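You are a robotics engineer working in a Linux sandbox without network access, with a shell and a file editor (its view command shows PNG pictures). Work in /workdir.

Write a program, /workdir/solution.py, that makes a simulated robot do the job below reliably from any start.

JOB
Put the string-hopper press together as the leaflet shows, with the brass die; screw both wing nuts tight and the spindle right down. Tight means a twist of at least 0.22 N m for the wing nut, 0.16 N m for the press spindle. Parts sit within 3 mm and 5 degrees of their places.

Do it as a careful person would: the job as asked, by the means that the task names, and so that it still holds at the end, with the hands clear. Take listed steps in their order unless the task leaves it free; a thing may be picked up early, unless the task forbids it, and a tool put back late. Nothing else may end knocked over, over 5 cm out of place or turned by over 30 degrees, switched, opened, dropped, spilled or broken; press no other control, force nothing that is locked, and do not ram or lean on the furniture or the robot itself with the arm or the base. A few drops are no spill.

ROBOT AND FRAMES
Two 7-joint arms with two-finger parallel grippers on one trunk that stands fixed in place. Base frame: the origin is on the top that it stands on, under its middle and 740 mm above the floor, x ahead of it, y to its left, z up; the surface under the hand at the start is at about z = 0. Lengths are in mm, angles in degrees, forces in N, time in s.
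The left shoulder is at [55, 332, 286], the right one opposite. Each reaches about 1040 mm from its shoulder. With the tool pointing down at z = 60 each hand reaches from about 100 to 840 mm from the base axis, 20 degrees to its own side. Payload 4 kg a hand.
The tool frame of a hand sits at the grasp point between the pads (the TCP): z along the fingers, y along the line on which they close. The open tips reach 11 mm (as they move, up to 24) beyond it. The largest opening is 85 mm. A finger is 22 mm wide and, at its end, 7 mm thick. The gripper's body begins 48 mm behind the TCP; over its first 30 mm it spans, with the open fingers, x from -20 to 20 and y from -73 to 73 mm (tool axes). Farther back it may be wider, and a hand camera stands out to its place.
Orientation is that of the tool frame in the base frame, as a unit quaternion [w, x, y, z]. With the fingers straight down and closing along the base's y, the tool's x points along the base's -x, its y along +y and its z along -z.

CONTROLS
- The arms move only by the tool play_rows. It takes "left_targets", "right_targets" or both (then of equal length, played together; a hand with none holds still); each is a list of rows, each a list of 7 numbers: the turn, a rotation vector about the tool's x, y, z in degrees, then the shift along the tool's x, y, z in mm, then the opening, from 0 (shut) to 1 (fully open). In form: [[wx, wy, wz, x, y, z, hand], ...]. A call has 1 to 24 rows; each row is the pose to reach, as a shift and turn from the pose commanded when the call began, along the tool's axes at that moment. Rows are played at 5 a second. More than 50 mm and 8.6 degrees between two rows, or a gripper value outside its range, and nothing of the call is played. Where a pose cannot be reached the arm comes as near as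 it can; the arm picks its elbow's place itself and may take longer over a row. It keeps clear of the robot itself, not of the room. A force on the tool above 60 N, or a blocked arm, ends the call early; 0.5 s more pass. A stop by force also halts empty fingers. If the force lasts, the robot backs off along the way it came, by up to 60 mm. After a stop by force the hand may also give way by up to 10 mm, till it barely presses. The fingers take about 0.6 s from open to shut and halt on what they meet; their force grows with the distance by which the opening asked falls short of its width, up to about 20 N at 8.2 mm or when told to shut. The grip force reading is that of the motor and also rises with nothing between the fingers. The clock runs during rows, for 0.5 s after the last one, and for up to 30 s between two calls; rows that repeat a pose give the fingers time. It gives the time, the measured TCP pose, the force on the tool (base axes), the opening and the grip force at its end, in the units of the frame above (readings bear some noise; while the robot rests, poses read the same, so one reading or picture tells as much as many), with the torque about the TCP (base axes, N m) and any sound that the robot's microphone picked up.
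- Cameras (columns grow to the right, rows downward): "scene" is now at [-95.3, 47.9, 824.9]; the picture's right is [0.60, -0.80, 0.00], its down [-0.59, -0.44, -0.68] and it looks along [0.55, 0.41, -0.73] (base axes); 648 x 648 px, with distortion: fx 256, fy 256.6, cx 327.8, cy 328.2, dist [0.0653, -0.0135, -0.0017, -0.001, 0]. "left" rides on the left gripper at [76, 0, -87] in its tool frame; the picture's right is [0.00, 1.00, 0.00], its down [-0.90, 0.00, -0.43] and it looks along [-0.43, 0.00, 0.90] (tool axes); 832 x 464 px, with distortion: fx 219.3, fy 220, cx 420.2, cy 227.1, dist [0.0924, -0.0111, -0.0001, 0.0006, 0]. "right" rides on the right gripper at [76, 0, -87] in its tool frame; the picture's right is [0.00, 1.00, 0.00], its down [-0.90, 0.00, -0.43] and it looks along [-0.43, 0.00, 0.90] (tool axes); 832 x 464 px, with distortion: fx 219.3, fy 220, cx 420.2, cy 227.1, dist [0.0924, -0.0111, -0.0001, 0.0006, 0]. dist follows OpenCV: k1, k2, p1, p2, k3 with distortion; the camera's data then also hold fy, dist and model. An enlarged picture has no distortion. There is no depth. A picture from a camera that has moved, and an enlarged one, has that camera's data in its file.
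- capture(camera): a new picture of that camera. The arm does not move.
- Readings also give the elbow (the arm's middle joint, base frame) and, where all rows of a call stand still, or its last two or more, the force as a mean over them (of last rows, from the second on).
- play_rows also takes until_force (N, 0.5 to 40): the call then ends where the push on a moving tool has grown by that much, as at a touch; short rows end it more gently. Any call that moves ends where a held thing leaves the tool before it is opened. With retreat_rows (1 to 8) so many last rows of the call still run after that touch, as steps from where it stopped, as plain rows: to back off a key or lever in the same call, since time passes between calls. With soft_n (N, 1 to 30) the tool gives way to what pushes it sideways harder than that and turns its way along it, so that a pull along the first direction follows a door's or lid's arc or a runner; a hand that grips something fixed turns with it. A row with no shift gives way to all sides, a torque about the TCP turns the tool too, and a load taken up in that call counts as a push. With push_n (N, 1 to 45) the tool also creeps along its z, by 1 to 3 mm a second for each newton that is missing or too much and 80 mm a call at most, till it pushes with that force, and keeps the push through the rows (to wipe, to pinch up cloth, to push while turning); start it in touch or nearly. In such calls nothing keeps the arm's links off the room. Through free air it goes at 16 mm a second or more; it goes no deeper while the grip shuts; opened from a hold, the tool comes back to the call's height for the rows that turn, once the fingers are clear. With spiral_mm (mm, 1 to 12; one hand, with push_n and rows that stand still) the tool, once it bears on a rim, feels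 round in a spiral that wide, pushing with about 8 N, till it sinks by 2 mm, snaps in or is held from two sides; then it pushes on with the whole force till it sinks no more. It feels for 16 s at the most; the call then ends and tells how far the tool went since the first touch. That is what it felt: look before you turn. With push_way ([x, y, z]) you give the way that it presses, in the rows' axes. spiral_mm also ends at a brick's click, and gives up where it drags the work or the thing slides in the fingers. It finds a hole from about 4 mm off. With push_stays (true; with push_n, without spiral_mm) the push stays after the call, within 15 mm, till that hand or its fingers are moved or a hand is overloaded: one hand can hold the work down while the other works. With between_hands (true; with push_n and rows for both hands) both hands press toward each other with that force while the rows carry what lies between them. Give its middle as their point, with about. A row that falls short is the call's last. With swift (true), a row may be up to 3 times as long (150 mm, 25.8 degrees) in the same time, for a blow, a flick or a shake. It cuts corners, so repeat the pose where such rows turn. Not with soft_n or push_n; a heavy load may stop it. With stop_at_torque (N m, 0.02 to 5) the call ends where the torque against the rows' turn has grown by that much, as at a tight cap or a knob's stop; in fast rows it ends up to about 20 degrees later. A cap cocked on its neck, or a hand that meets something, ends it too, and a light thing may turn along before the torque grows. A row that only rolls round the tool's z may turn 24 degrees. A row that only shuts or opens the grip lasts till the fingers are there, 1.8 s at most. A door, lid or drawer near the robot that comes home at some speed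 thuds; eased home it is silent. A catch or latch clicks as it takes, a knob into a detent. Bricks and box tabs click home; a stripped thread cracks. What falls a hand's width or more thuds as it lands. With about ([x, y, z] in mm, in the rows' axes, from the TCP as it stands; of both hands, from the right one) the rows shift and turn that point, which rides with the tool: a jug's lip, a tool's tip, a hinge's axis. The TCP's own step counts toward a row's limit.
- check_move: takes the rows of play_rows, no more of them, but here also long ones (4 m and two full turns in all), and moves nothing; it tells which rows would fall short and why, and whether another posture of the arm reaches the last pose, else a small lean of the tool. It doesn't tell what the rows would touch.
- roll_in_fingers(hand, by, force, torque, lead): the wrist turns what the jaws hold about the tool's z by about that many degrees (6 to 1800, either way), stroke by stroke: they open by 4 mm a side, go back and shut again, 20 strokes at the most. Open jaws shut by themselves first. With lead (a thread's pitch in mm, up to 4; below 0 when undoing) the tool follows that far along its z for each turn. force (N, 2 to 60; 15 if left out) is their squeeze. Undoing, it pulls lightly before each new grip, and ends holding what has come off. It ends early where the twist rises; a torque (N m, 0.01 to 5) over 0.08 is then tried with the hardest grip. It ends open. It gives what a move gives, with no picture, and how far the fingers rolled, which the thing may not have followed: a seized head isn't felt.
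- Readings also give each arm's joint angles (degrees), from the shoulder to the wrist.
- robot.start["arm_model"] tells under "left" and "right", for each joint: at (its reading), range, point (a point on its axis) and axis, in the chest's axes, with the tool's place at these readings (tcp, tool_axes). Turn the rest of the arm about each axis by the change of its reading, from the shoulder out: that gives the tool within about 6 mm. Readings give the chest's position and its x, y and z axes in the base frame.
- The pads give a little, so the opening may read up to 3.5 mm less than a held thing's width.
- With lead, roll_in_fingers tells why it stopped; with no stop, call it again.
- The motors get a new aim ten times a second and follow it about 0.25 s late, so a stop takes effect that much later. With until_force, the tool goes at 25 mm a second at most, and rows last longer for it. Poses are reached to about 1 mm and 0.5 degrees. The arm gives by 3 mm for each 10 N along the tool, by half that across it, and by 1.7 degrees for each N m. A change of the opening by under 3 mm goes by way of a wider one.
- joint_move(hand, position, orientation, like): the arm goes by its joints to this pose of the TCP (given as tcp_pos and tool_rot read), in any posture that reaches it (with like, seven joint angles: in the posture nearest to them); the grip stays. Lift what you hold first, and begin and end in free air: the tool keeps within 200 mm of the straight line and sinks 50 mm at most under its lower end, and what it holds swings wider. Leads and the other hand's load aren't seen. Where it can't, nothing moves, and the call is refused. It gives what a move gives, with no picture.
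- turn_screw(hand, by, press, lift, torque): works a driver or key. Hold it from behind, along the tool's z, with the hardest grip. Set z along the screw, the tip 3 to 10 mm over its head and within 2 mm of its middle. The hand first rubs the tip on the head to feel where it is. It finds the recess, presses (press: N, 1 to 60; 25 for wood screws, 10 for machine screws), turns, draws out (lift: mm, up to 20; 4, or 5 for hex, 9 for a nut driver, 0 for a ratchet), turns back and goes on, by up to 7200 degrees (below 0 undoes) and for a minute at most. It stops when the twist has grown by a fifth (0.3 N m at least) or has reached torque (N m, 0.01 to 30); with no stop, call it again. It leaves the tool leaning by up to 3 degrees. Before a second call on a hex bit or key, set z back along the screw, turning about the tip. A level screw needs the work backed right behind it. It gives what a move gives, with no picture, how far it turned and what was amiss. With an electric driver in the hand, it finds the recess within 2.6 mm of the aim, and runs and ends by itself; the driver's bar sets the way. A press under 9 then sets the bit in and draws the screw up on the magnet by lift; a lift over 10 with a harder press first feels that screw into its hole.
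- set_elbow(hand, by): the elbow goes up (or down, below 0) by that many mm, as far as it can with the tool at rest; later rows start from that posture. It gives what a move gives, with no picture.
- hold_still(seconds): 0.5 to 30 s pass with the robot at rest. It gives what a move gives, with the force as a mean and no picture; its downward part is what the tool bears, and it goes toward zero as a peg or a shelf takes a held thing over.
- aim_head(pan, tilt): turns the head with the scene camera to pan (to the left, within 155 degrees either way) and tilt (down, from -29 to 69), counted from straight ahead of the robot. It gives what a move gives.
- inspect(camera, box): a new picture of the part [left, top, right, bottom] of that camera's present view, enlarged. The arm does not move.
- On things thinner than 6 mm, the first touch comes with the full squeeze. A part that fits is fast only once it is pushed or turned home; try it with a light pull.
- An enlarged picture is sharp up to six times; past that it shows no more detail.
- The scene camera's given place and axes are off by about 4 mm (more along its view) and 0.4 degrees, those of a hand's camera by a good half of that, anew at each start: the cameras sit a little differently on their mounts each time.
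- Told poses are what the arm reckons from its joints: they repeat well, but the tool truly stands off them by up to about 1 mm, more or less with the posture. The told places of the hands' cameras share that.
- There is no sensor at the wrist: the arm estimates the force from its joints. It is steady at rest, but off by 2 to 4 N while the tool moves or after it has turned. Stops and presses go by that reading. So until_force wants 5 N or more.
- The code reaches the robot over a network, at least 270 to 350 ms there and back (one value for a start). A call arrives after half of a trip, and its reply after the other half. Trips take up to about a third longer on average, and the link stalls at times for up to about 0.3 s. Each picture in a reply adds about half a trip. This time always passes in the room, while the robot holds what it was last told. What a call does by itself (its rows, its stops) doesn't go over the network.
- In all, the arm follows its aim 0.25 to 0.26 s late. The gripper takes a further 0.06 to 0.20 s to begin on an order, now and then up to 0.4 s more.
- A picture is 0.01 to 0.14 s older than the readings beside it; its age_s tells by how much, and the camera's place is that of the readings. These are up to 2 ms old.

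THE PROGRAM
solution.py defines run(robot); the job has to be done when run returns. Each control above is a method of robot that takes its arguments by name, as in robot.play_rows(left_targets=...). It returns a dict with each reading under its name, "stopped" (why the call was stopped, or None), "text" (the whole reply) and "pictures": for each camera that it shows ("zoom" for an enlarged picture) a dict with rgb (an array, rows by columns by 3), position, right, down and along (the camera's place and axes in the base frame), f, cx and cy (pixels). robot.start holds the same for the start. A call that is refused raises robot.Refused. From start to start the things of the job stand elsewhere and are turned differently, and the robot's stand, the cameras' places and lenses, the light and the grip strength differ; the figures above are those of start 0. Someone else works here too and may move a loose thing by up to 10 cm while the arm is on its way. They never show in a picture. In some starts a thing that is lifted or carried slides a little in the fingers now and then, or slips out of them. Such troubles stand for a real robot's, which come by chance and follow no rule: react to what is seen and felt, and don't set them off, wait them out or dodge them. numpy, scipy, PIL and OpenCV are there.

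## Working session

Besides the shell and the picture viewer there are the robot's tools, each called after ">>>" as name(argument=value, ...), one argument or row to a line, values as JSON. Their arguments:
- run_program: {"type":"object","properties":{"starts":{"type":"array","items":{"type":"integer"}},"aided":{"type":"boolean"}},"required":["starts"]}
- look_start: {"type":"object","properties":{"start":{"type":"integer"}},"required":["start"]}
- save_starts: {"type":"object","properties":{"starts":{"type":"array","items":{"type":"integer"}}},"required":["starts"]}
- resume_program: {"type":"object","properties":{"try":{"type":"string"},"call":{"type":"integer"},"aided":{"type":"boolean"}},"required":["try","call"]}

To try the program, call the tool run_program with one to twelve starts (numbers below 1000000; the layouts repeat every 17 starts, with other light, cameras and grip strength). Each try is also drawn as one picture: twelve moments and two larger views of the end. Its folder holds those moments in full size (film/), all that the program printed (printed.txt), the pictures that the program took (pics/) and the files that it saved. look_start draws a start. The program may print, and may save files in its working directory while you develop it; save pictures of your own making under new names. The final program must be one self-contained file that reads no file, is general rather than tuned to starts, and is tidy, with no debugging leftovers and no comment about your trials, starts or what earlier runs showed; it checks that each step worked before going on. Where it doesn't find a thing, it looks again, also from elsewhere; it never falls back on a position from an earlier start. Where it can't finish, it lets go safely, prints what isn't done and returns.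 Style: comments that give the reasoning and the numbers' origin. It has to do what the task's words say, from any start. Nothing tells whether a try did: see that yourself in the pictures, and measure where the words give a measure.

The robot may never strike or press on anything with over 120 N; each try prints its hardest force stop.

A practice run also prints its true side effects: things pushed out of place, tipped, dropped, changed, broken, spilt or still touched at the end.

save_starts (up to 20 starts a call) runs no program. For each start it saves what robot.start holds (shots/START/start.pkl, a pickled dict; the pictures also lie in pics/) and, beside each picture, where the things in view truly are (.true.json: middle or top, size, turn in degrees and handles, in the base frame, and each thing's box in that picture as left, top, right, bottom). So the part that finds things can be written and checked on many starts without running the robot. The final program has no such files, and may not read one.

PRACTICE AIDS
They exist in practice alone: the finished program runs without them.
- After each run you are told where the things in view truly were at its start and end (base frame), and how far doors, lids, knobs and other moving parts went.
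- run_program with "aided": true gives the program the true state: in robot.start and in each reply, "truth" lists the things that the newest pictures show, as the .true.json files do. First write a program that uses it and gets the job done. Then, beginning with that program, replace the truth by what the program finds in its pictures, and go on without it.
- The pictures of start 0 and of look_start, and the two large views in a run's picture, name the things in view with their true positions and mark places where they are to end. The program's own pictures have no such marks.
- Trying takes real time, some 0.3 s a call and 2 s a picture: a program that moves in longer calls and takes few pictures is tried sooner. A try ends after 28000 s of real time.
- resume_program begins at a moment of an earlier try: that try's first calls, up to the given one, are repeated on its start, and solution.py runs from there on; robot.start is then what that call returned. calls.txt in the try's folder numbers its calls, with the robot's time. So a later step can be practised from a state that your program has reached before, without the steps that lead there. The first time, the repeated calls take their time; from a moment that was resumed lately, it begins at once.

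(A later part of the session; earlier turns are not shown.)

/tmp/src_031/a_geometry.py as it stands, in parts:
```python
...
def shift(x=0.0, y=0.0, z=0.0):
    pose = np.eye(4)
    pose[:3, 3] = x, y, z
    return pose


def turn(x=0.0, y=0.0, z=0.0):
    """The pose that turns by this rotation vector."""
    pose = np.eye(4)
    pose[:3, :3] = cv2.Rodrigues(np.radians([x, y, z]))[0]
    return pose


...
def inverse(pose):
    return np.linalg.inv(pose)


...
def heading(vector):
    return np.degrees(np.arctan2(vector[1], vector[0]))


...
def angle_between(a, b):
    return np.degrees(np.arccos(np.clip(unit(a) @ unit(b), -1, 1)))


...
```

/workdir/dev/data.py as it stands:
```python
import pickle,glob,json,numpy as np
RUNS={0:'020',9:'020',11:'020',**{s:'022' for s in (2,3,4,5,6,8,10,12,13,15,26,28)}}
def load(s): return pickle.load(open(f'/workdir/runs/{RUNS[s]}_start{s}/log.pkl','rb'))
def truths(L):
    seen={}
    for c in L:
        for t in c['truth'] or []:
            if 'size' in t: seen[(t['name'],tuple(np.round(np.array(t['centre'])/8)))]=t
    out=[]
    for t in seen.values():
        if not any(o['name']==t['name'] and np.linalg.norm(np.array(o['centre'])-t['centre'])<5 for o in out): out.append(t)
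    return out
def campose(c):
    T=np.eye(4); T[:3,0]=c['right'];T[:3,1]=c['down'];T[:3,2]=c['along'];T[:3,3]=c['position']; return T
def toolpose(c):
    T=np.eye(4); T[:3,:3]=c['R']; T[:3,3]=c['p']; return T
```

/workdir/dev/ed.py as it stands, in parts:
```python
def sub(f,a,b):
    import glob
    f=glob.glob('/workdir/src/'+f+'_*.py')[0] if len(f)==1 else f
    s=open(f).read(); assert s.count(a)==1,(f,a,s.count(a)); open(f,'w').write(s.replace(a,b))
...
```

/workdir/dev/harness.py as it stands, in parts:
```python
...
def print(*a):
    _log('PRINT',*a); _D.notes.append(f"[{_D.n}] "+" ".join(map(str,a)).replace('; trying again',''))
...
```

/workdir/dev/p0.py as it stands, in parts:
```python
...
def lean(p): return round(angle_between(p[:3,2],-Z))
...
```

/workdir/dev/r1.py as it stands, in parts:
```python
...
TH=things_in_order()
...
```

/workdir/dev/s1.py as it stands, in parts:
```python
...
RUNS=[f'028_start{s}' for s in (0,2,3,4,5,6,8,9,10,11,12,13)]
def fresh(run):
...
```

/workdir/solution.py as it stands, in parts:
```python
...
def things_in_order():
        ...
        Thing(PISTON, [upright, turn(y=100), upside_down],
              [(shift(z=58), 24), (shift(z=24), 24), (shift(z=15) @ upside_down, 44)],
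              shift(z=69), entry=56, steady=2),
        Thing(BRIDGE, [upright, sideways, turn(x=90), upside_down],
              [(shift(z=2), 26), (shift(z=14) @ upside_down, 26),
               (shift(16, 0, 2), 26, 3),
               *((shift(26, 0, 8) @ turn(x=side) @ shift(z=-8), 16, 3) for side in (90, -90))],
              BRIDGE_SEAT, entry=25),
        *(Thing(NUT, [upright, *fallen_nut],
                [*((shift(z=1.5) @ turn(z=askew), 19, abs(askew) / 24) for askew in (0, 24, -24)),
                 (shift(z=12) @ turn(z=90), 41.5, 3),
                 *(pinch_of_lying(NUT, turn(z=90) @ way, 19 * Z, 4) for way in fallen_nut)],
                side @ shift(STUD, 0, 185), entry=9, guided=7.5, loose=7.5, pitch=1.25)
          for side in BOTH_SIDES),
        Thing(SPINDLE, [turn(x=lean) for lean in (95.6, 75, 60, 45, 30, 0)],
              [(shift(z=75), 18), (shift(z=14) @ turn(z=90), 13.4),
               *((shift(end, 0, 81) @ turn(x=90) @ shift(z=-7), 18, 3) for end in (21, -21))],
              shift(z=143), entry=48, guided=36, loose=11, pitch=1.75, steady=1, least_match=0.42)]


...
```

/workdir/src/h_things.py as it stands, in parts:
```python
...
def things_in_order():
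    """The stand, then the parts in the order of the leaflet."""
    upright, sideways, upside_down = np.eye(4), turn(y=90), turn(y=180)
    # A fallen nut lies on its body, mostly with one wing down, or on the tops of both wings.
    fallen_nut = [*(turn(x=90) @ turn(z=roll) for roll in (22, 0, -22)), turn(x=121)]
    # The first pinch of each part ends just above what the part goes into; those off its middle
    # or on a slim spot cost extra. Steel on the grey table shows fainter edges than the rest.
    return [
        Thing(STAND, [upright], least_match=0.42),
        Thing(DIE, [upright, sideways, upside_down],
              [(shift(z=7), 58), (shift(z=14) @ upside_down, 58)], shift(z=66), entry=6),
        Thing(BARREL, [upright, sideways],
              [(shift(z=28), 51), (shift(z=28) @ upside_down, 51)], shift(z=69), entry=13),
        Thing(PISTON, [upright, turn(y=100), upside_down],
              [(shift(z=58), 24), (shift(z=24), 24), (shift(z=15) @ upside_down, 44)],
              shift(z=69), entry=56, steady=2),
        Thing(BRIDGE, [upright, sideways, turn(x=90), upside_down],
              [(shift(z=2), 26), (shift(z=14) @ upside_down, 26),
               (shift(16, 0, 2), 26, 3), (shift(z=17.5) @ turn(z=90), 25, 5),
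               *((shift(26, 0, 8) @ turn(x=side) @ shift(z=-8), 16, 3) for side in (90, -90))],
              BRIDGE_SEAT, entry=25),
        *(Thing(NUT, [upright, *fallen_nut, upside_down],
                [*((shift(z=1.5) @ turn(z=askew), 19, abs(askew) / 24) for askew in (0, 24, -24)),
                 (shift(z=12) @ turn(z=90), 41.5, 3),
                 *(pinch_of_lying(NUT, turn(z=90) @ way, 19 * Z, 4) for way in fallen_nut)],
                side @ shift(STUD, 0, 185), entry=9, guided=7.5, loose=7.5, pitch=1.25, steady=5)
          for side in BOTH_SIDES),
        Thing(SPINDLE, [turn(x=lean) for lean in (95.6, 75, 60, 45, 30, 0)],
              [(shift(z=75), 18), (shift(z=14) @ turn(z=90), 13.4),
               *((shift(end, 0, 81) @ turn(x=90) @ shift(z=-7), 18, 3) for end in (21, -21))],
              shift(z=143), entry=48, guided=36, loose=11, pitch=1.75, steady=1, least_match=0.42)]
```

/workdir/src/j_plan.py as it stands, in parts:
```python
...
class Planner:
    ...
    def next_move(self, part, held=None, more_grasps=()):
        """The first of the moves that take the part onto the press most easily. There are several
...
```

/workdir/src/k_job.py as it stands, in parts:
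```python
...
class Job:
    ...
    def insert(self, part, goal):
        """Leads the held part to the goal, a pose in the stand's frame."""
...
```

```bash
cd /workdir; cat src/a_geometry.py src/c_parts.py src/e_finding.py; cat dev/harness.py
```

```text
import itertools
from collections import namedtuple
from contextlib import suppress
from copy import copy
from functools import cache, cached_property

import cv2
import numpy as np
from scipy.spatial import ConvexHull, KDTree
from scipy.spatial.transform import Rotation

# ---------------------------------------------------------------------------------------------
# Poses: 4 x 4 matrices. Lengths in mm, angles in degrees.
# ---------------------------------------------------------------------------------------------

X, Y, Z = np.eye(3)


def shift(x=0.0, y=0.0, z=0.0):
    pose = np.eye(4)
    pose[:3, 3] = x, y, z
    return pose


def turn(x=0.0, y=0.0, z=0.0):
    """The pose that turns by this rotation vector."""
    pose = np.eye(4)
    pose[:3, :3] = cv2.Rodrigues(np.radians([x, y, z]))[0]
    return pose


def turn_of(pose):
    """The rotation vector of a pose, or of each in a stack of poses."""
    return np.degrees(Rotation.from_matrix(pose[..., :3, :3]).as_rotvec())


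def inverse(pose):
    return np.linalg.inv(pose)


def place_of(pose):
    return pose[..., :3, 3]


def apply(pose, points):
    return np.asarray(points, float) @ pose[:3, :3].T + pose[:3, 3]


def length(vectors):
    return np.linalg.norm(vectors, axis=-1)


def unit(vectors):
    return vectors / np.maximum(length(vectors), 1e-9)[..., None]


def heading(vector):
    return np.degrees(np.arctan2(vector[1], vector[0]))


def wrapped(angle, period=360.0):
    return (angle + period / 2) % period - period / 2


def angle_between(a, b):
    return np.degrees(np.arccos(np.clip(unit(a) @ unit(b), -1, 1)))


def turned_about(point, rotation, pose):
    """The pose after a turn (in base axes) about a point."""
    return shift(*point) @ rotation @ shift(*-np.asarray(point)) @ pose


def within(a, b, mm, degrees):
    miss = inverse(a) @ b
    return length(place_of(miss)) <= mm and length(turn_of(miss)) <= degrees


# ---------------------------------------------------------------------------------------------
# The press and the gripper, as measured in enlarged pictures. z runs up from each part's foot.
# ---------------------------------------------------------------------------------------------

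STUD = 72.0  # from the middle of the press to each stud
PLATE_TOP = 13.5
BOTH_SIDES = (np.eye(4), turn(z=180))

STAND = Shape("stand", [
    Slab("red", rectangle(-100, 100, -70, 70, 25), 0, PLATE_TOP),
    Turned("red", [(22, 58), (36, 58), (36, 72), (31.6, 72), (29.6, 70), (29.6, 66), (22, 66)]),
    *(solid for side in BOTH_SIDES for solid in (
        Slab("red", rectangle(34, 64, -10, 10), 59, 65, side),
        Turned("red", [(0, 13), (13.5, 13), (11, 66.5), (9.5, 68), (0, 68)], side @ shift(STUD)),
        Turned("steel", [(0, 67), (7.5, 67), (7.5, 169), (4, 169), (4, 192.3), (3, 194), (0, 194)],
               side @ shift(STUD))))])
DIE = Shape("brass die", [
    Turned("brass", [(0, 0), (27.8, 0), (29, 1.2), (29, 16), (27.35, 16), (26.1, 14.85),
                     (26.1, 3), (0, 3)])], period=0)
BARREL = Shape("barrel", [
    Turned("brass", [(22.6, 0), (25.5, 0), (25.5, 56), (23.8, 56), (22.6, 54.9)])], period=0)
PISTON = Shape("piston", [
    Turned("wood", [(0, 0), (20.5, 0), (22, 1.5), (22, 14), (20, 16), (12, 16), (12, 70), (0, 70)]),
    Turned("brass", [(0, 70), (12, 70), (12, 71), (11, 72), (0, 72)])], period=0)
BRIDGE = Shape("bridge", [
    Slab("red", rectangle(-86, 86, -13, 13), 0, 16),
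    Turned("brass", [(7.4, 15.9), (12.5, 15.9), (12.5, 22), (9.2, 22), (7.4, 20.2)]),
    *(Turned("red", [(0, 0), (4.6, 0), (4.6, 16), (0, 16)], side @ shift(STUD))  # the holes' rims
      for side in BOTH_SIDES)])
BRIDGE_SEAT = shift(z=169)
STAND_AND_BRIDGE = Shape("stand", STAND.solids + [moved(s, BRIDGE_SEAT) for s in BRIDGE.solids])
NUT = Shape("wing nut", [
    Turned("brass", [(4.3, 0), (9.5, 0), (9.5, 12), (4.3, 12)]),
    *(Slab("brass", rectangle(-5.1, 5.1, -10.5, 10.5, 4.8), -1.95, 1.95,
           side @ shift(13.85, 0, 14.45) @ turn(y=18) @ turn(x=90)) for side in BOTH_SIDES)])
SPINDLE = Shape("spindle", [
    Turned("steel", [(0, 0), (4.4, 0), (6.7, 3), (6.7, 48), (12, 48), (12, 53.4), (7, 53.4),
                     (7, 81), (0, 81)]),
    Turned("wood", [(0, -45), (7, -45), (9, -43), (9, 43), (7, 45), (0, 45)],
           shift(z=81) @ turn(y=90))], step=3.0)

# The fully open pads, each a rubber face on a plate, in the tool frame.
PAD_OUTLINE = rectangle(-11, 11, -26, 11.5)[:2] + rectangle(-11, 11, -26, 11.5, 4.7)[12:]
OPEN_PADS = Shape("pads", [Slab("black", PAD_OUTLINE, inner, outer, side @ turn(x=90))
                           for side in BOTH_SIDES for inner, outer in ((42.7, 44.25), (44.25, 49.3))])


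def tips_ahead(width):
    """How far the finger tips reach beyond the TCP: the fingers swing on links of 57 mm."""
    return np.sqrt(57.15 ** 2 - (width / 2 - 5.4) ** 2) - 31.9


def hand_boxes(width):
    """Boxes round the hand (lowest and highest corner, tool frame). The two pads come first;
    the first ten boxes are those in front of the hand's camera."""
    y, tip = width / 2, tips_ahead(width)
    finger = [((-11, y, tip - 37.5), (11, y + 7, tip)),
              ((-8, y + 7, tip - 42), (8, y + 14, tip - 6)),
              ((-19.5, min(y + 2, y / 3 + 7), -53), (19.5, y + 13, tip - 38.5)),
              ((-14, y, -53), (14, max(y + 32, y / 2 + 50), tip - 44.5))]
    fingers = [np.sort(np.array(box) * [1, side, 1], axis=0) for box in finger for side in (1, -1)]
    links_palm_and_wrist = [((-x, -y, back), (x, y, front)) for x, y, back, front in (
        (14, max(66, y + 32), -89, -53), (20, 42, -98, -53), (15, 20, -53, -46),
        (37.5, 14, -360, -97), (28, 28, -360, -97), (14, 37.5, -360, -97))]
    cameras = [((-54, -16, -119), (-28, 16, -80)), ((36, -14, -125), (62, 14, -99)),
               ((61, -14, -114), (96, 14, -80)), ((36, -46, -166), (73, 46, -127))]
    return np.array(fingers + links_palm_and_wrist + cameras)


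def corners_of(boxes):
    highest = np.array(list(itertools.product((False, True), repeat=3)))
    return np.where(highest, boxes[..., 1:, :], boxes[..., :1, :])


# ---------------------------------------------------------------------------------------------
# Finding a part: its colours tell roughly where it lies, its edges tell exactly.
# ---------------------------------------------------------------------------------------------

# match: the share of the part's visible edges that the picture confirms; seen: the share of its
# edges that nothing else covers; proof: the mm of edge confirmed beyond what chance gives.
Sighting = namedtuple("Sighting", "pose match seen proof")
CHANCE_MATCH = 0.25  # what a wrong pose reaches once it has been fitted

TRIAL_MOVES = np.vstack([np.zeros(6), np.random.default_rng(0).normal(size=(1200, 6))])


def credited(fit, factor, match=0.0):
    """What is expected or usual needs less to be believed."""
    return fit._replace(proof=factor * fit.proof, match=fit.match + match)


def covered(points, eye, others):
    """Whether any of the others, shapes with their poses, hides each point from the eye."""
    hidden = np.zeros(len(points), bool)
    for shape, pose in others:
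        hidden |= shape.hides(apply(inverse(pose), points), apply(inverse(pose), eye))
    return hidden


def visible_edges(shape, pose, view, others):
    """The shape's edges that the view can show, and their share of those that face it."""
    eye = apply(inverse(pose), view.eye)
    edges = shape.edges(eye)
    facing = edges[~shape.hides(edges[:, :3], eye)]
    edges = facing[view.shows(apply(pose, facing[:, :3]))]
    edges = edges[~covered(apply(pose, edges[:, :3]), view.eye, others)]
    return edges, len(edges) / max(len(facing), 1)


def best_move(effects, offsets, weights, so_far, spread, noise):
    """The move, counted in standard deviations, that lays most edges on edges of the picture.
    effects: by how many pixels each of its six parts shifts each edge. Near edges are easily
    taken for one another, so many moves are tried and the best few are followed up."""
    def nearness(gaps, blur):
        return weights * np.exp(-0.5 * (gaps / blur) ** 2)

    trials = spread * TRIAL_MOVES
    shifts = np.float32(trials @ effects.T)
    blur = max(2 * noise, 0.2 * shifts.std())
    table = nearness(offsets - blur / 2 * np.arange(-30, 31, dtype=np.float32)[:, None, None], blur)
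    rows = np.clip(shifts * (2 / blur) + 30.5, 0, 60).astype(int)
    moves = trials[np.argsort(-np.take_along_axis(table.max(2), rows, 0).sum(1))[:8]]
    worth = 30 / len(effects) / noise ** 2  # errors of neighbouring edge points go together
    for width in np.geomspace(blur, 1.5 * noise, 6):
        pulls = nearness(offsets - (moves @ effects.T)[..., None], width)
        aims = offsets[np.arange(len(offsets)), pulls.argmax(2)]
        weighed = worth * pulls.max(2)[:, None, :] * effects.T
        moves = np.linalg.solve(weighed @ effects + np.eye(6),
                                weighed @ aims[..., None] - so_far[:, None])[..., 0]
    matches = nearness(offsets - (moves @ effects.T)[..., None], 2 * noise).max(2)
    best = np.argmax(matches.mean(1) - 0.003 * length(so_far + moves) ** 2)
    return moves[best], matches[best]


def fitted(shape, guess, view, doubt, others=(), frame=None):
    """The pose near the guess at which the shape's edges lie on those in the view. doubt: the
    guess's standard deviations along and about the axes of the frame. others: shapes with their
    poses, which may cover it."""
    frame = shift(*apply(guess, shape.middle)) if frame is None else frame
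    noise = np.hypot(0.4, 0.12 / view.mm_a_pixel(place_of(frame)))  # of the picture, of the model
    pose, so_far = guess, np.zeros(6)
    for spread in (1.0, 0.3, 0.05):
        edges, seen = visible_edges(shape, pose, view, others)
        if len(edges) < 20:
            return Sighting(guess, 0.0, 0.0, 0.0)
        points, along = np.hsplit(moved_edges(pose, edges), 2)
        pixels = view.pixels(points)
        normals = unit(view.pixels(points + 0.1 * along) - pixels) @ [[0, 1], [-1, 0]]

        def after(move):
            return frame @ shift(*(move * doubt)[:3]) @ turn(*(move * doubt)[3:]) @ inverse(frame) @ guess

        effects = np.transpose([100 * np.sum(
            (view.pixels(apply(after(so_far + nudge), edges[:, :3])) - pixels) * normals, 1)
            for nudge in np.eye(6) / 100])
        reach = int(min(90, 5 + 4 * noise + 2.5 * spread * np.median(length(effects))))
        move, matches = best_move(effects, *view.edges_across(pixels, normals, reach),
                                  so_far, spread, noise)
        so_far = so_far + move
        pose = after(so_far)
    sizes = shape.step * length(np.cross(along, unit(points - view.eye)))
    # Any long lines match the sides of a long thing, so edges of every direction have to agree.
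    by_direction = sizes * (along_circle(1, 0, 0.3)[:, :2] @ normals.T) ** 2
    match = min(sizes @ matches / sizes.sum(), (by_direction @ matches / by_direction.sum(1)).min() + 0.2)
    return Sighting(pose, match, seen, sizes.sum() * (match - CHANCE_MATCH))


def refitted(shape, pose, view, doubt, doubt_if_moved, others=(), frame=None):
    """As fitted, for a thing that is taken to have moved only where that matches clearly better."""
    stayed, went = (fitted(shape, pose, view, each, others, frame) for each in (doubt, doubt_if_moved))
    return went if went.match > stayed.match + 0.12 and went.proof > max(stayed.proof, 25) else stayed


def spread_out(points, count):
    """So many of the points, each as far as can be from those before it."""
    chosen, gaps = [], length(points - points.mean(0))
    for _ in range(count):
        chosen.append(points[gaps.argmax()])
        gaps = np.minimum(gaps, length(points - chosen[-1]))
    return np.array(chosen)


ALL_WAYS = spread_out(unit(TRIAL_MOVES[1:, :3]), 50)


@cache
def colour_probes(shape):
    """The shape's main colour, points on that, and the facets of a hull a little outside it."""
    colour = max(("red", "wood", "brass"), key=list(shape.materials).count)
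    skin = shape.skin[shape.materials == colour]
    hull = ConvexHull(skin[(skin @ ALL_WAYS.T).argmax(0)] + (2 + shape.radius / 15) * ALL_WAYS)
    return colour, spread_out(skin, 48)[::-1], hull.points[hull.simplices], hull.equations[:, :3]


def coloured_middle(shape):
    return colour_probes(shape)[1].mean(0)


def guesses(shape, rest, view, around, reach, others=()):
    """Poses in which the shape would explain a patch of its colour, each with a score up to 1,
    the best first. rest: its pose at the origin, which is tried at all places and headings."""
    colour, inside, facets, normals = colour_probes(shape)
    outside, sizes = facets.mean(1), length(np.ptp(facets, axis=1))

    def likeness(places, points):
        seen = (np.float32(apply(view.projection, places))[:, None]
                + np.float32(points @ view.projection[:, :3].T))
        return sampled(view.likeness[colour], seen[..., :2] / np.maximum(seen[..., 2:], 1))

    middle = apply(rest, coloured_middle(shape))
    line = np.arange(-reach, reach + 1, min(3 + shape.radius / 20, reach / 6))
    places = np.stack(np.meshgrid(line + around[0], line + around[1], 0.0), -1).reshape(-1, 3)
    places = places[view.shows(places + middle[2] * Z)]
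    places = places[likeness(places, along_circle(15, middle[2], 10)[:, :3]).max(1) > 0]
    places = places[~covered(places + middle[2] * Z, view.eye,
                             [other for other in others if colour_probes(other[0])[0] == colour])]
    poses, scores = [], []
    headings = shape.period if abs(rest[2, 2]) > 0.999 else 360
    for angle in np.arange(0, headings or 1, 8 if shape.radius > 60 else 15):
        pose = turn(z=angle) @ shift(*-middle[:2]) @ rest
        some = places[likeness(places, apply(pose, inside[:10])).mean(1) > -0.3]
        # Of the points outside, those count that lie beside the shape as the camera sees it.
        beside = sizes * np.maximum(0.4 - abs(unit(view.eye - some) @ pose[:3, :3] @ normals.T), 0)
        score = (likeness(some, apply(pose, inside)).mean(1)
                 - np.sum(beside * likeness(some, apply(pose, outside)), 1) / beside.sum(1)) / 2
        best = np.argsort(-score)[:60 if headings else 600]
        poses += [shift(*place) @ pose for place in some[best]]
        scores += list(score[best])
    order = np.argsort(scores)[::-1]
    return np.reshape(poses, (-1, 4, 4))[order], np.array(scores)[order]


def distinct(shape, poses, mm, degrees=180.0):
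    """The numbers of the poses that differ from all earlier ones by so much."""
    middles, left = poses[:, :3] @ [*shape.middle, 1], np.arange(len(poses))
    while len(left):
        first = left[0]
        yield first
        alike = poses[left, :3, 2] @ poses[first, :3, 2]
        if shape.period:
            alike = np.minimum(alike, np.abs(poses[left, :3, 0] @ poses[first, :3, 0]))
        left = left[(length(middles[left] - middles[first]) > mm)
                    | (alike < np.cos(np.radians(degrees)) - 1e-6)]


def sightings(shape, rest, view, point, others):
    """Fits of the shape, resting like this, to what the view shows in the direction of the point."""
    height = apply(rest, coloured_middle(shape))[2]
    around = view.eye + (point - view.eye) * (height - view.eye[2]) / (point[2] - view.eye[2])
    poses, scores = guesses(shape, rest, view, around, 15 + shape.radius / 6)
    aside = 2 + shape.radius / 30
    doubt = [aside, aside, 0.7, 0.3, 0.3, 5] if abs(rest[2, 2]) > 0.999 else [aside, aside, 2, 6, 6, 6]
    fits = [fitted(shape, poses[i], view, doubt, others)
            for i in itertools.islice(distinct(shape, poses[scores > 0.15], 15, 20), 3)]
    # A fit to a like thing of another size ends in the air or in the table.
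    return [fit for fit in fits if abs(shape.foot(fit.pose) - shape.foot(rest)) < 5]


def leaning_sightings(shape, pose, rest, view, others):
    """Fits round a poor one: the thing may lean on something, or rest otherwise than was thought."""
    turned = turn(z=heading(pose[:, 0])) @ rest
    rested = shift(*apply(pose, shape.middle) - apply(turned, shape.middle)) @ turned
    starts = [pose, *(rested @ shift(shape.radius * along) for along in (0, -0.12, 0.12, -0.24, 0.24))]
    fits = [fitted(shape, start, view, [3, 3, 4, 7, 7, 5], others) for start in starts]
    return [fit for fit in fits
            if fit.seen > 0.6 and abs(shape.foot(fit.pose) - shape.foot(pose)) < 2 + shape.radius / 8]




# ======== development harness (not part of the final program) ========
import os, pickle, time, traceback, builtins, resource
np.set_printoptions(precision=1, suppress=True, linewidth=220)
class _D: n=0; t=0; depth=0; pic=0; truth={}; log=None; job=None; notes=[]; last=None; view=None; fits=[]; frames=[]
def _log(*a):
    builtins.print(f"{_D.n:4d} {_D.t:6.1f} " + "  "*_D.depth + " ".join(map(str,a)), file=_D.log, flush=True)
def print(*a):
    _log('PRINT',*a); _D.notes.append(f"[{_D.n}] "+" ".join(map(str,a)).replace('; trying again',''))
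def _ps(p):
    return 'None' if p is None else f"{place_of(p)} h{heading(p[:,0]):.1f} l{angle_between(p[:3,2],Z):.1f}"
class _Robot:
    def __init__(s,r): s.r=r; s.start=r.start; s.Refused=r.Refused
    def __reduce__(s): return (str,('robot',))
    def __getattr__(s,name):
        f=getattr(s.r,name)
        def call(**k):
            _D.n+=1
            r=f(**k); _D.t=r.get('time',_D.t)
            if r.get('truth') is not None: _D.truth=r['truth']
            for c in (r.get('pictures') or {}).values(): _D.last=c
            if name=='check_move' and 'fall short' in r['text']: _log('refused',r['text'][:260].replace('\n',' '))
            if name in('play_rows','hold_still','set_elbow') and _D.job:
                h=_D.job.arm.side; g=lambda x:np.array(r[h+'_'+x])
                extra=[l[:110] for l in r['text'].split('\n') if l and not l.startswith(('left_','right_','time','chest','head')) and 'joints allow' not in l]
                _log('.',name[:4],g('tcp_pos'),'F',g('ft_force'),'T',np.array2string(g('torque'),precision=2),'w',g('width'),'q',g('joint angles').round().astype(int),*extra)
            return r
        return call
_TN={'stand':'press stand','brass die':'brass die','barrel':'press barrel','piston':'wooden piston','bridge':'press bridge','wing nut':'wing nut','spindle':'press spindle'}
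def _vs(shape,pose):
    ts=[t for t in _D.truth if t['name']==_TN.get(shape.name)]
    if not ts: return ''
    m=apply(pose,shape.middle); t=min(ts,key=lambda t:length(m-t['centre']))
    return f"| true {np.array(t['centre'])} y{t['yaw']} t{t['tilt']} err {m-t['centre']}"
def _save(tag,pairs):
    v=_D.view; im=v.rgb.copy()
    for sh,pose in pairs:
        e,_=visible_edges(sh,pose,v,[])
        for p in v.pixels(apply(pose,e[:,:3])): cv2.circle(im,(int(p[0]*8),int(p[1]*8)),8,(0,255,255),-1,cv2.LINE_AA,3)
    _keep(('overlay',_D.n,tag,cv2.imencode('.jpg',im[...,::-1],[1,85])[1]))
def _keep(x):
    with open('log.pkl','ab') as f: pickle.dump(x,f)
_view_of=HandCamera.view_of
def _vo(s,picture):
    _D.view=v=_view_of(s,picture); _D.fits=[]
    _keep(('view',_D.n,{**{k:x for k,x in picture.items() if k!='rgb'},'jpg':cv2.imencode('.jpg',picture['rgb'][...,::-1],[1,97,cv2.IMWRITE_JPEG_SAMPLING_FACTOR,cv2.IMWRITE_JPEG_SAMPLING_FACTOR_444])[1]},v.pose,v.pose@inverse(s.mount),s.arm.width,_D.truth,_state(_D.job,False)))
    return v
HandCamera.view_of=_vo
_fitted=fitted
def fitted(shape,*a,**k):
    f=_fitted(shape,*a,**k); _D.fits.append((shape,f))
    if shape is OPEN_PADS: _log('pads',place_of(f.pose),turn_of(f.pose),round(f.match,2))
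    return f
def _wrap(cls,name,before=None,after=None):
    if not hasattr(cls,name): return
    f=getattr(cls,name)
    def g(s,*a,**k):
        if before: _log(name,before(s,*a,**k))
        _D.depth+=1; r=None
        try:
            r=f(s,*a,**k); return r
        finally:
            _D.depth-=1
            if after:
                try: _log(name,'->',after(s,r,*a,**k))
                except Exception as e: _log(name,'-> ?',repr(e))
    setattr(cls,name,g)
def _best(shape,tag):
    fs=sorted([f for s,f in _D.fits if s.name==shape.name],key=lambda f:-f.proof)
    _save(tag,[(shape,f.pose) for f in fs[:1]])
    return (f"{_ps(fs[0].pose)} m{fs[0].match:.2f} s{fs[0].seen:.2f} p{fs[0].proof:.0f} n{len(fs)} "+_vs(shape,fs[0].pose)) if fs else 'no fits'
_nm=lambda s,t=None,*a,**k:getattr(t,'name',getattr(t,'side',''))
for _n in ('search','insert','put','screw_down','start_thread','recover','let_go','change_to','finish'): _wrap(Job,_n,_nm)
_wrap(Job,'pick',lambda s,t,g,p:f"{t.name} w{g.width} {_ps(p)}")
_wrap(Job,'recognise',None,lambda s,r,t,*a,**k:f"{t.name} {r} "+(_ps(t.pose)+' best ' if r else '')+_best(t.shape,f'{t.name} {r}'))
_wrap(Job,'measure_stand',None,lambda s,r,*a,**k:_best(STAND,'stand'))
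_wrap(Job,'measure_grasp',lambda s,*a,**k:setattr(_D,'g',s.grasp.pose),lambda s,r,*a,**k:f"moved {place_of(_D.g@inverse(s.grasp.pose))} {turn_of(_D.g@inverse(s.grasp.pose))} "+_best(s.held.shape,'held'))
_wrap(Job,'stroke',None,lambda s,r,*a,**k:f'{a[2]:.0f} {a[3:]} {r[0]:.0f} {r[1]} total {a[0].turned:.0f}')
_wrap(Job,'twist_on_opening',None,lambda s,r,*a,**k:r)
_wrap(Planner,'next_move',None,lambda s,r,*a,**k:f"{r.arm.side} w{r.grasp.width} c{r.grasp.cost} {_ps(r.start)} => {_ps(r.goal)} {r.to_press}")
def _state(j,full=True):
    if j is None: return None
    d=dict(things=[{k:v for k,v in vars(t).items() if k in('pose','found','mounted','seat','turned')} for t in j.things],held=j.things.index(j.held) if j.held else None,grasp=tuple(j.grasp) if j.grasp else None)
    if full: d.update(picked_at=j.picked_at,room={k:v for k,v in vars(j.room).items() if k!='things'},arm=j.arms.index(j.arm),
        arms=[{k:v for k,v in vars(a).items() if k!='robot'} for a in j.arms],cams=[{k:v for k,v in vars(j.cameras[a]).items() if k not in('robot','arm')} for a in j.arms])
    return d
def _restore(j,robot,things,d):
    j.robot,j.things,j.stand=robot,things,things[0]
    for t,x in zip(things,d['things']): vars(t).update(x)
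    def mk(cls,x,**k): o=cls.__new__(cls); vars(o).update(x,**k); return o
    j.arms=[mk(Arm,x,robot=robot) for x in d['arms']]; j.arm=j.arms[d['arm']]
    j.cameras={a:mk(HandCamera,x,robot=robot,arm=a) for a,x in zip(j.arms,d['cams'])}
    j.room=mk(Room,d['room'],things=things); j.planner=Planner(j.arms,j.room)
    j.picked_at=d.get('picked_at'); j.held=None if d['held'] is None else things[d['held']]; j.grasp=Grasp(*d['grasp']) if d['grasp'] else None
def _check(s,t,*a,**k):
    _keep(('state',_D.n,_state(s))); return f'{t.name} checkpoint {_D.n}'
for _n in ('mount','put','screw_down'): _wrap(Job,_n,_check)
_travel=Arm.travel; _D.tested=set()
def _tr(s,poses,mm):
    j=_D.job
    if DROP and j and j.held and id(j.held) not in _D.tested:
        _D.tested.add(id(j.held))
        if _D.rng.uniform()<DROP:
            steps=stepped(s.aim,poses,mm,8); k=int(_D.rng.integers(2,len(steps)-1)) if len(steps)>4 else 1
            s.move(steps[:max(k-3,1)],mm=mm); some=steps[max(k-3,1):k+2]; rows=as_rows(s.aim,some,0)
            for r in rows[-3:]: r[6]=min(1,(j.grasp.width+16)/85)
            s.note(s.robot.play_rows(**{s.side+'_targets':rows})); s.aim=s.pose; s.settle(); s.grip(0)
            raise Trouble('TESTDROP')
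    return _travel(s,poses,mm)
Arm.travel=_tr
_init=Job.__init__; _run=run
def run(robot):
    _D.log=open('log.txt','w'); t0=time.process_time(); _D.rng=np.random.default_rng(int(robot.start['pictures']['scene']['f']*1000) if 'scene' in (robot.start.get('pictures') or {}) else 1)
    def init(s,r,things):
        if RESUME:
            with open(f'/workdir/runs/{RESUME[0]}/log.pkl','rb') as f:
                while True:
                    x=pickle.load(f)
                    if x[0]=='state' and x[1]==RESUME[1]: break
            _restore(s,r,things,x[2]); _D.n=RESUME[1]; s.survey=lambda:None
            m=s.mount; s.mount=lambda p:None if p.mounted else m(p)
        else: _init(s,r,things)
        _D.job=s
        if UNTIL:
            m2=s.mount; s.mount=lambda p:None if things.index(p)>UNTIL else m2(p)
    Job.__init__=init
    try: _run(_Robot(robot))
    except Exception: _log(traceback.format_exc()); _D.notes.append(traceback.format_exc()[-500:])
    builtins.print(' | '.join(_D.notes)[-900:],f'cpu {time.process_time()-t0:.0f} mem {resource.getrusage(0).ru_maxrss//1024}')
```

```bash
cd /workdir; cat dev/r1.py; cat dev/s1.py; cat dev/p0.py; cat dev/ed.py; cat lg.sh
```

```text
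# replay of all logged recognise calls: r1.py GLOB [name] ; prints those that changed or are wrong
exec(open('/workdir/dev/p0.py').read())
import re,types
TN={v.name:k for k,v in SH.items()}
TH=things_in_order()
def replay(d,only=None,calls=None):
    L=open(d+'/log.txt').read().split('\n'); holds={int(l.split()[0]) for l in L if ' . hold' in l}
    want={}
    for l in L:
        m=re.match(r' *(\d+) +[\d.]+ +recognise -> (.*?) (True|False)',l)
        if m and (not only or m[2] in only) and (not calls or int(m[1]) in calls): want[int(m[1])]=(m[2],m[3]=='True')
    for x in records(d.split('/')[-1]):
        if x[0]!='view' or x[1] not in want: continue
        name,was=want[x[1]]; v=mkview(x)
        for t,s in zip(TH,v.state['things']): vars(t).update(s)
        j=Job.__new__(Job); j.things,j.stand=TH,TH[0]; j.room=Room(TH,[[55,332,286],[55,-332,286]])
        class A:
            settle=staticmethod(lambda:None)
        j.arm=A(); j.cameras={j.arm:types.SimpleNamespace(close_up=lambda *a:v)}
        ray=v.pose[:3,2] if abs(v.lens[0,2]-v.rgb.shape[1]/2)<2 else v.rays(np.array(v.rgb.shape[1::-1])/2.)
        c=[t for t in TH if t.name==name and not t.mounted]
        look=x[1]-1 in holds
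        if look: thing=min([t for t in c if t.pose is not None],key=lambda t:angle_between(place_of(t.pose)-v.eye,ray))
        else: thing=next(t for t in c if not t.found)
        h=apply(thing.rests[0],coloured_middle(thing.shape))[2]; point=v.eye+ray*(h-v.eye[2])/ray[2]
        r=j.look_at(thing) if look else j.recognise(thing,point)
        err=None; v.tilt=0
        if r:
            ts=[t for t in v.truth if t['name']==TN[name]]; m=apply(thing.pose,thing.shape.middle)
            if ts: t=min(ts,key=lambda t:length(m-t['centre'])); err=m-t['centre']; v.tilt=t['tilt']
        yield x[1],name,look,was,r,err,thing,v
if __name__=='__main__':
    n=0
    for d in sorted(glob.glob('/workdir/runs/'+sys.argv[1])):
        for c,name,look,was,r,err,thing,v in replay(d,sys.argv[2].split(',') if len(sys.argv)>2 else None,eval(sys.argv[3]) if len(sys.argv)>3 else None):
            n+=1
            if r!=was or (r and (err is None or length(err)>3 or abs(v.tilt-angle_between(thing.pose[:3,2],Z))>6)): print(d[-11:],c,name,'look' if look else 'scan',was,'->',r,*((err,v.tilt,round(angle_between(thing.pose[:3,2],Z))) if r else ()),flush=True)
    print(n,'calls')
# planner stress test: s1.py seed parts(comma) count [runs]
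exec(open('/workdir/dev/p0.py').read())
RUNS=[f'028_start{s}' for s in (0,2,3,4,5,6,8,9,10,11,12,13)]
def fresh(run):
    f=f'/tmp/st_{run}.pkl'
    if not os.path.exists(f): pickle.dump(next(x for x in records(run) if x[0]=='state')[2],open(f,'wb'))
    d=pickle.load(open(f,'rb')); rb=Fake()
    for t,x in zip(TH,d['things']): vars(t).update(x)
    def mk(cls,x,**k): o=cls.__new__(cls); vars(o).update(x,**k); return o
    arms=[mk(Arm,x,robot=rb) for x in d['arms']]; room=mk(Room,d['room'],things=TH)
    for a in arms: a.aim=a.pose; a.flattest=85 if a is arms[0] and room.is_low_round(a.shoulder) else 60
    room.columns=Room(TH,room.shoulders).columns
    return arms,room,Planner(arms,room)
TH=things_in_order()
def case(run,k,seed):
    rng=np.random.default_rng([seed,k,int(run.split('start')[1])]); arms,room,pl=fresh(run); part=TH[k]
    if part.pose is None: return None
    for t in TH[1:k]: t.mounted=True; t.pose=TH[0].pose@t.seat
    obs=np.vstack([room.obstacles(part),room.columns*[1,1,0,0,0]+[0,0,10,0,0]]); p0=apply(part.pose,part.shape.middle); st=place_of(TH[0].pose)
    tall=room.clutter[room.clutter[:,2]>20]*[1,1,0]
    for _ in range(200):
        if seed%3==0: kind='moved'; pose=shift(*apply(turn(z=rng.uniform(0,360)),X*rng.uniform(30,100)))@turned_about(p0,turn(z=rng.normal()*20),part.pose)
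        else:
            i=rng.integers(len(part.rests)) if part.shape is not SPINDLE else 0; kind=f'rest{i}'
            xy=(p0+(st-p0)*rng.uniform()**2*0.8)[:2]+rng.normal(size=2)*30; pose=shift(*xy)@turn(z=rng.uniform(0,360))@part.rests[i]
            if STAND.solids[0].section.distance(*apply(inverse(TH[0].pose),[[*xy,0]]).T[:2])[0]<-part.shape.radius*.6: pose=shift(z=PLATE_TOP+.6)@pose; kind+='plate'
        pts=apply(pose,part.shape.points); c=pts.mean(0)
        if part.shape.distance(apply(inverse(pose),obs[:,:3])).min()<0.3 or STAND.distance(apply(inverse(TH[0].pose),pts)).min()<0: continue
        if KDTree(tall).query(pts*[1,1,0])[0].min()<6 or (room.table[:,:2]@c[:2]+room.table[:,2]).max()>20 or min(length((c-a.shoulder)[:2]) for a in arms)<75: continue
        near=room.clutter[length((room.clutter-c)[:,:2])<45]
        if len(near) and near[:,2].max()>110: continue
        part.pose=pose; return kind,part,arms,room,pl
if __name__=='__main__':
    for k in map(int,sys.argv[2].split(',')):
        bad=[];n=0;t=time.time();direct=0
        for run in RUNS:
            for seed in range(int(sys.argv[1]),int(sys.argv[1])+int(sys.argv[3])):
                c=case(run,k,seed)
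                if not c: continue
                kind,part,arms,room,pl=c; n+=1
                try: direct+=pl.next_move(part).to_press
                except Trouble: bad.append(f'{run[9:]}/{seed}:{kind}')
        print(TH[k].name,f'{len(bad)} of {n} bad, {direct} direct, {(time.time()-t)/n:.1f}s',' '.join(bad[:24]),flush=True)
import os; os.environ['OPENBLAS_NUM_THREADS']='1'
import sys,time,glob; sys.path.insert(0,'/workdir/dev')
from data import *
from logm import sheet
for f in sorted(glob.glob('/workdir/src/*.py')): exec(compile(open(f).read(),f,'exec'))
np.set_printoptions(precision=1,suppress=True,linewidth=200)
SH={'press stand':STAND,'brass die':DIE,'press barrel':BARREL,'wooden piston':PISTON,'press bridge':BRIDGE,'wing nut':NUT,'press spindle':SPINDLE}
def tpose(t):
    sh=SH[t['name']]
    if sh is SPINDLE: return shift(*t['centre'])@turn(z=t['yaw'])@turn(x=t['tilt'])@shift(z=-45)
    return shift(*t['centre'][:2])@turn(z=t['yaw'])
def overlay(v,sh,pose,im=None,col=(0,255,255),others=()):
    im=v.rgb.copy() if im is None else im
    e,_=visible_edges(sh,pose,v,others)
    for p in v.pixels(apply(pose,e[:,:3])): cv2.circle(im,(int(p[0]*8),int(p[1]*8)),8,col,-1,cv2.LINE_AA,3)
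    return im
class Fake:
    start=pickle.load(open('/workdir/shots/0/start.pkl','rb')); n=0
    def check_move(self,**k): self.n+=1; return {'text':''}
def cloud(s):
    f=f'/tmp/cloud{s}.pkl'
    if not os.path.exists(f):
        L=load(s); MT=pickle.load(open('/workdir/dev/mounts.pkl','rb')); M0=inverse(toolpose(L[1]))@campose(L[1]); P=[]
        for k in range(4):
            vs=[View(c,campose(c)@inverse(M0)@MT[s],apply(toolpose(c),corners_of(hand_boxes(c['width'])[:9]))) for c in L if c['stop']==k and c['tag'].startswith('wide')]
            P.append(edge_points(vs[0],vs[1:]))
        pickle.dump((np.vstack(P),truths(L),L[0]['side']),open(f,'wb'))
    return pickle.load(open(f,'rb'))
def world(s):
    P,TT,side=cloud(s); rb=Fake(); TH=things_in_order(); arms={k:Arm(rb,k) for k in ('left','right')}; arm=arms[side]
    room=Room(TH,[a.shoulder for a in arms.values()]); TT=list(TT)
    for t in TH:
        k=next(i for i,x in enumerate(TT) if SH.get(x['name']) is t.shape); room.place(t,tpose(TT.pop(k)))
    room.cloud=P; room.sift_cloud(); arm.pose=arm.over(place_of(TH[0].pose),360)
    other=[a for a in arms.values() if a is not arm][0]; other.parked=True
    return rb,TH,arm,room,Planner([arm,other],room)
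def lean(p): return round(angle_between(p[:3,2],-Z))
def plot(room,TH,k=1.3,n=950):
    st=place_of(TH[0].pose); im=np.full((n,n,3),255,np.uint8); px=lambda p:(int(n/2+k*(p[0]-st[0])),int(n/2-k*(p[1]-st[1])))
    for t in TH:
        if t.pose is not None:
            for p in apply(t.pose,t.shape.points): cv2.circle(im,px(p),0,(0,0,0),-1)
    for p in room.columns: cv2.circle(im,px(p),1,(0,0,0),-1)
    for p in room.clutter[np.argsort(room.clutter[:,2])]:
        cv2.circle(im,px(p),2,cv2.applyColorMap(np.uint8([[255*(min(p[2],270)/270)**.5]]),cv2.COLORMAP_JET)[0,0,::-1].tolist(),-1)
    return im
def records(run):
    f=open(glob.glob(f'/workdir/runs/{run}/log.pkl')[0],'rb')
    while True:
        try: yield pickle.load(f)
        except Exception: return
def jpg(b): return np.ascontiguousarray(cv2.imdecode(b,1)[...,::-1])
def mkview(x):
    _,n,pic,pose,tool,w,truth,st=x
    v=View({**pic,'rgb':jpg(pic['jpg'])},pose,apply(tool,corners_of(hand_boxes(w)[:10]))); v.tool,v.truth,v.state,v.n,v.width=tool,truth,st,n,w; return v
def getview(run,n): return next(mkview(x) for x in records(run) if x[0]=='view' and x[1]==n)
def restored(run,n):
    "room and things at the last checkpoint up to call n, with the things as at the last view up to n"
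    R=[x for x in records(run) if x[1]<=n and x[0] in('state','view')]
    d=[x for x in R if x[0]=='state'][-1][2]; last=R[-1][-1]
    rb=Fake(); TH=things_in_order()
    for t,x in zip(TH,last['things']): vars(t).update(x)
    def mk(cls,x,**k): o=cls.__new__(cls); vars(o).update(x,**k); return o
    arms=[mk(Arm,x,robot=rb) for x in d['arms']]; room=mk(Room,d['room'],things=TH)
    for a in arms: a.aim=a.pose; a.flattest=85 if a is arms[0] and room.is_low_round(a.shoulder) else 60
    room.columns=Room(TH,room.shoulders).columns
    return rb,TH,arms,room,Planner(arms,room)
def why(pl,part):
    room=pl.room; st=pl.stations(part,pl.obstacles(part)); obs=np.vstack([room.obstacles(part),room.columns])
    print('spots',[[place_of(s)[:2] for s in room.free_spots(part,a.shoulder)] for a in pl.arms])
    for arm in pl.arms:
        for gi,g in enumerate(part.grasps):
            rc=pl.rough_costs(part,arm,g,st[0],len(st[0]))
            if np.isfinite(rc).any():
                cr=[crampedness(p@g.pose,g.width,obs) if np.isfinite(c) else np.nan for p,c in zip(st[0],rc)]
                mid=np.vstack(st[1:-1]); rm=pl.rough_costs(part,arm,g,mid,len(mid)); up=mid[:,2,2]>.99
                print(arm.side,gi,g.width,g.cost,'lean',lean(g.pose),rc[:4],cr[:4],'set up',rm[up].min().round(1),'set other',rm[~up].min().round(1))
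def sub(f,a,b):
    import glob
    f=glob.glob('/workdir/src/'+f+'_*.py')[0] if len(f)==1 else f
    s=open(f).read(); assert s.count(a)==1,(f,a,s.count(a)); open(f,'w').write(s.replace(a,b))
def span(f,a,b,new):
    import glob
    f=glob.glob('/workdir/src/'+f+'_*.py')[0] if len(f)==1 else f
    s=open(f).read(); assert s.count(a)==1,(f,a,s.count(a)); i=s.index(a); j=s.index(b,i+1) if b else len(s)
    open(f,'w').write(s[:i]+new+s[j:])
#!/bin/bash
# lg.sh run from to [all]
awk -v a=$2 -v b=$3 '$1>=a && $1<=b' /workdir/runs/$1/log.txt | { if [ -z "$4" ]; then grep -v ' \. \(play\|hold\)'; else cat; fi; } | grep -v 'measure_grasp None\|let_go $' | sed 's/  */ /g; s/\[ /[/g; s/ \]/]/g; s/ best .* m0/ m0/' | cut -c1-230
```

```bash
cd /workdir; (python3 dev/r1.py '031_start4*' > /tmp/r1a.txt 2>&1 &) ; cat > dev/s4.py <<'E'
# upside-down nut planning
exec(open('/workdir/dev/s1.py').read().split("if __name__")[0])
for run in RUNS:
    arms,room,pl=fresh(run); k=5; part=TH[k]
    if part.pose is None: continue
    for t in TH[1:k]: t.mounted=True; t.pose=TH[0].pose@t.seat
    part.pose=shift(*part.pose[:2,3])@turn(z=heading(part.pose[:,0]))@part.rests[-1]
    out=[]; t=time.time()
    try:
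        for i in range(5):
            m=pl.next_move(part); new=m.goal@inverse(m.grasp.pose)
            out.append(f'{m.arm.side[0]} w{m.grasp.width:.0f} c{m.grasp.cost} l{lean(m.start)}>{lean(m.goal)} tilt{angle_between(new[:3,2],Z):.0f}')
            if m.to_press: break
            part.pose=new
    except Trouble as e: out.append(str(e))
    print(run,' | '.join(out),round(time.time()-t),flush=True)
E
timeout 560 python3 dev/s4.py
```

```text
028_start0 the hands find no way to move it 6
028_start2 l w41 c4 l14>45 tilt121 | l w41 c4 l30>1 tilt90 | l w41 c4 l45>45 tilt0 | l w19 c0.0 l0>0 tilt0 5
028_start3 the hands find no way to move it 8
028_start4 r w41 c4 l14>45 tilt121 | r w41 c4 l30>1 tilt90 | r w41 c4 l44>46 tilt0 | r w19 c0.0 l0>0 tilt0 12
028_start5 l w41 c4 l14>45 tilt121 | l w41 c4 l30>1 tilt90 | l w41 c4 l45>45 tilt0 | l w19 c0.0 l0>0 tilt0 5
028_start6 l w41 c4 l14>45 tilt121 | l w41 c4 l30>1 tilt90 | l w41 c4 l45>45 tilt0 | l w19 c0.0 l0>0 tilt0 6
028_start8 l w41 c4 l14>45 tilt121 | l w41 c4 l15>16 tilt90 | l w41 c4 l45>45 tilt0 | l w19 c0.0 l0>0 tilt0 6
028_start9 r w41 c4 l14>45 tilt121 | r w41 c4 l15>16 tilt90 | r w41 c4 l45>45 tilt0 | r w19 c0.0 l0>0 tilt0 6
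028_start10 the hands find no way to move it 8
028_start11 l w41 c8.0 l60>6 tilt121 | l w41 c4 l15>16 tilt90 | l w41 c4 l45>45 tilt0 | l w19 c0.0 l0>0 tilt0 17
028_start12 the hands find no way to move it 9
028_start13 l w41 c4 l14>45 tilt121 | l w41 c4 l30>1 tilt90 | l w41 c4 l44>46 tilt0 | l w19 c0.0 l0>0 tilt0 6
```

```bash
cd /workdir; python3 - <<'E'
import sys; sys.path.insert(0,'dev')
from ed import *
sub('h','''    # A fallen nut lies on its body, mostly with one wing down, or on the tops of both wings.
    fallen_nut = [*(turn(x=90) @ turn(z=roll) for roll in (22, 0, -22)), turn(x=121)]
''','''    # A fallen nut lies on its body, mostly with one wing down, leans on both wings or stands on them.
    fallen_nut = [*(turn(x=90) @ turn(z=roll) for roll in (22, 0, -22)), turn(x=121), upside_down]
''')
sub('h','[upright, *fallen_nut, upside_down]','[upright, *fallen_nut]')
E
timeout 560 python3 dev/s4.py; cat /tmp/r1a.txt
```

```text
028_start0 the hands find no way to move it 9
028_start2 l w41 c4 l14>45 tilt121 | l w41 c4 l30>1 tilt90 | l w41 c4 l45>45 tilt0 | l w19 c0.0 l0>0 tilt0 7
028_start3 the hands find no way to move it 10
028_start4 r w41 c4 l14>45 tilt121 | r w41 c4 l30>1 tilt90 | r w41 c4 l44>46 tilt0 | r w19 c0.0 l0>0 tilt0 13
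028_start5 l w41 c4 l14>45 tilt121 | l w41 c4 l16>15 tilt90 | l w41 c4 l44>46 tilt0 | l w19 c0.0 l0>0 tilt0 7
028_start6 l w41 c4 l14>45 tilt121 | l w41 c4 l30>1 tilt90 | l w41 c4 l45>45 tilt0 | l w19 c0.0 l0>0 tilt0 8
028_start8 l w41 c4 l14>45 tilt121 | l w41 c4 l15>16 tilt90 | l w41 c4 l45>45 tilt0 | l w19 c0.0 l0>0 tilt0 5
028_start9 r w41 c4 l14>45 tilt121 | r w41 c4 l15>16 tilt90 | r w41 c4 l45>45 tilt0 | r w19 c0.0 l0>0 tilt0 4
028_start10 the hands find no way to move it 5
028_start11 l w41 c4 l60>1 tilt121 | l w41 c4 l15>16 tilt90 | l w41 c4 l45>45 tilt0 | l w19 c0.0 l0>0 tilt0 5
028_start12 the hands find no way to move it 6
028_start13 l w41 c4 l14>45 tilt121 | l w41 c4 l30>1 tilt90 | l w41 c4 l44>46 tilt0 | l w19 c0.0 l0>0 tilt0 4
031_start40 26 spindle scan True -> True [-2.6  1.6 -0.6] 96 96
031_start40 36 bridge scan True -> True [-4.4 -0.  -1.1] 0 0
031_start40 49 wing nut scan True -> True [-1.1  2.8  0.1] 0 0
```

```bash
cd /workdir; python3 - <<'E'
import sys; sys.path.insert(0,'dev')
from ed import *
sub('h',', pitch=1.25, steady=5)',', pitch=1.25)')
E
timeout 560 python3 dev/s4.py; cat /tmp/r1a.txt
```

```text
028_start0 the hands find no way to move it 8
028_start2 l w41 c4 l14>45 tilt121 | l w41 c4 l30>1 tilt90 | l w41 c4 l45>45 tilt0 | l w19 c0.0 l0>0 tilt0 5
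028_start3 the hands find no way to move it 7
028_start4 r w41 c4 l14>45 tilt121 | r w41 c4 l30>1 tilt90 | r w41 c4 l44>46 tilt0 | r w19 c0.0 l0>0 tilt0 10
028_start5 l w41 c4 l14>45 tilt121 | l w41 c4 l16>15 tilt90 | l w41 c4 l44>46 tilt0 | l w19 c0.0 l0>0 tilt0 7
028_start6 l w41 c4 l14>45 tilt121 | l w41 c4 l30>1 tilt90 | l w41 c4 l45>45 tilt0 | l w19 c0.0 l0>0 tilt0 9
028_start8 l w41 c4 l14>45 tilt121 | l w41 c4 l15>16 tilt90 | l w41 c4 l45>45 tilt0 | l w19 c0.0 l0>0 tilt0 8
028_start9 r w41 c4 l14>45 tilt121 | r w41 c4 l15>16 tilt90 | r w41 c4 l45>45 tilt0 | r w19 c0.0 l0>0 tilt0 5
028_start10 the hands find no way to move it 7
028_start11 l w41 c4 l60>1 tilt121 | l w41 c4 l15>16 tilt90 | l w41 c4 l45>45 tilt0 | l w19 c0.0 l0>0 tilt0 7
028_start12 the hands find no way to move it 7
028_start13 l w41 c4 l14>45 tilt121 | l w41 c4 l30>1 tilt90 | l w41 c4 l44>46 tilt0 | l w19 c0.0 l0>0 tilt0 6
031_start40 26 spindle scan True -> True [-2.6  1.6 -0.6] 96 96
031_start40 36 bridge scan True -> True [-4.4 -0.  -1.1] 0 0
031_start40 49 wing nut scan True -> True [-1.1  2.8  0.1] 0 0
031_start44 445 spindle look False -> True [-0.4 -0.1 -0.9] 96 96
031_start44 455 spindle look False -> True [2.6 3.1 0.5] 96 98
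031_start44 485 spindle look False -> True [ 0.6  1.  -0.1] 96 96
031_start44 495 spindle look False -> True [0.6 1.3 0.3] 96 97
031_start44 505 spindle look True -> True [0.9 0.7 3.7] 96 99
031_start44 508 spindle look False -> True [-0.4 -0.1 -6.3] 96 92
031_start44 518 spindle look False -> True [-0.7  0.7 -3.8] 96 95
031_start44 531 spindle look False -> True [ 0.4  1.  -2.8] 96 93
031_start46 16 barrel scan True -> False
031_start46 129 barrel scan True -> False
031_start46 137 barrel look True -> True [ 0.5 -0.9 -0.1] 0 180
```

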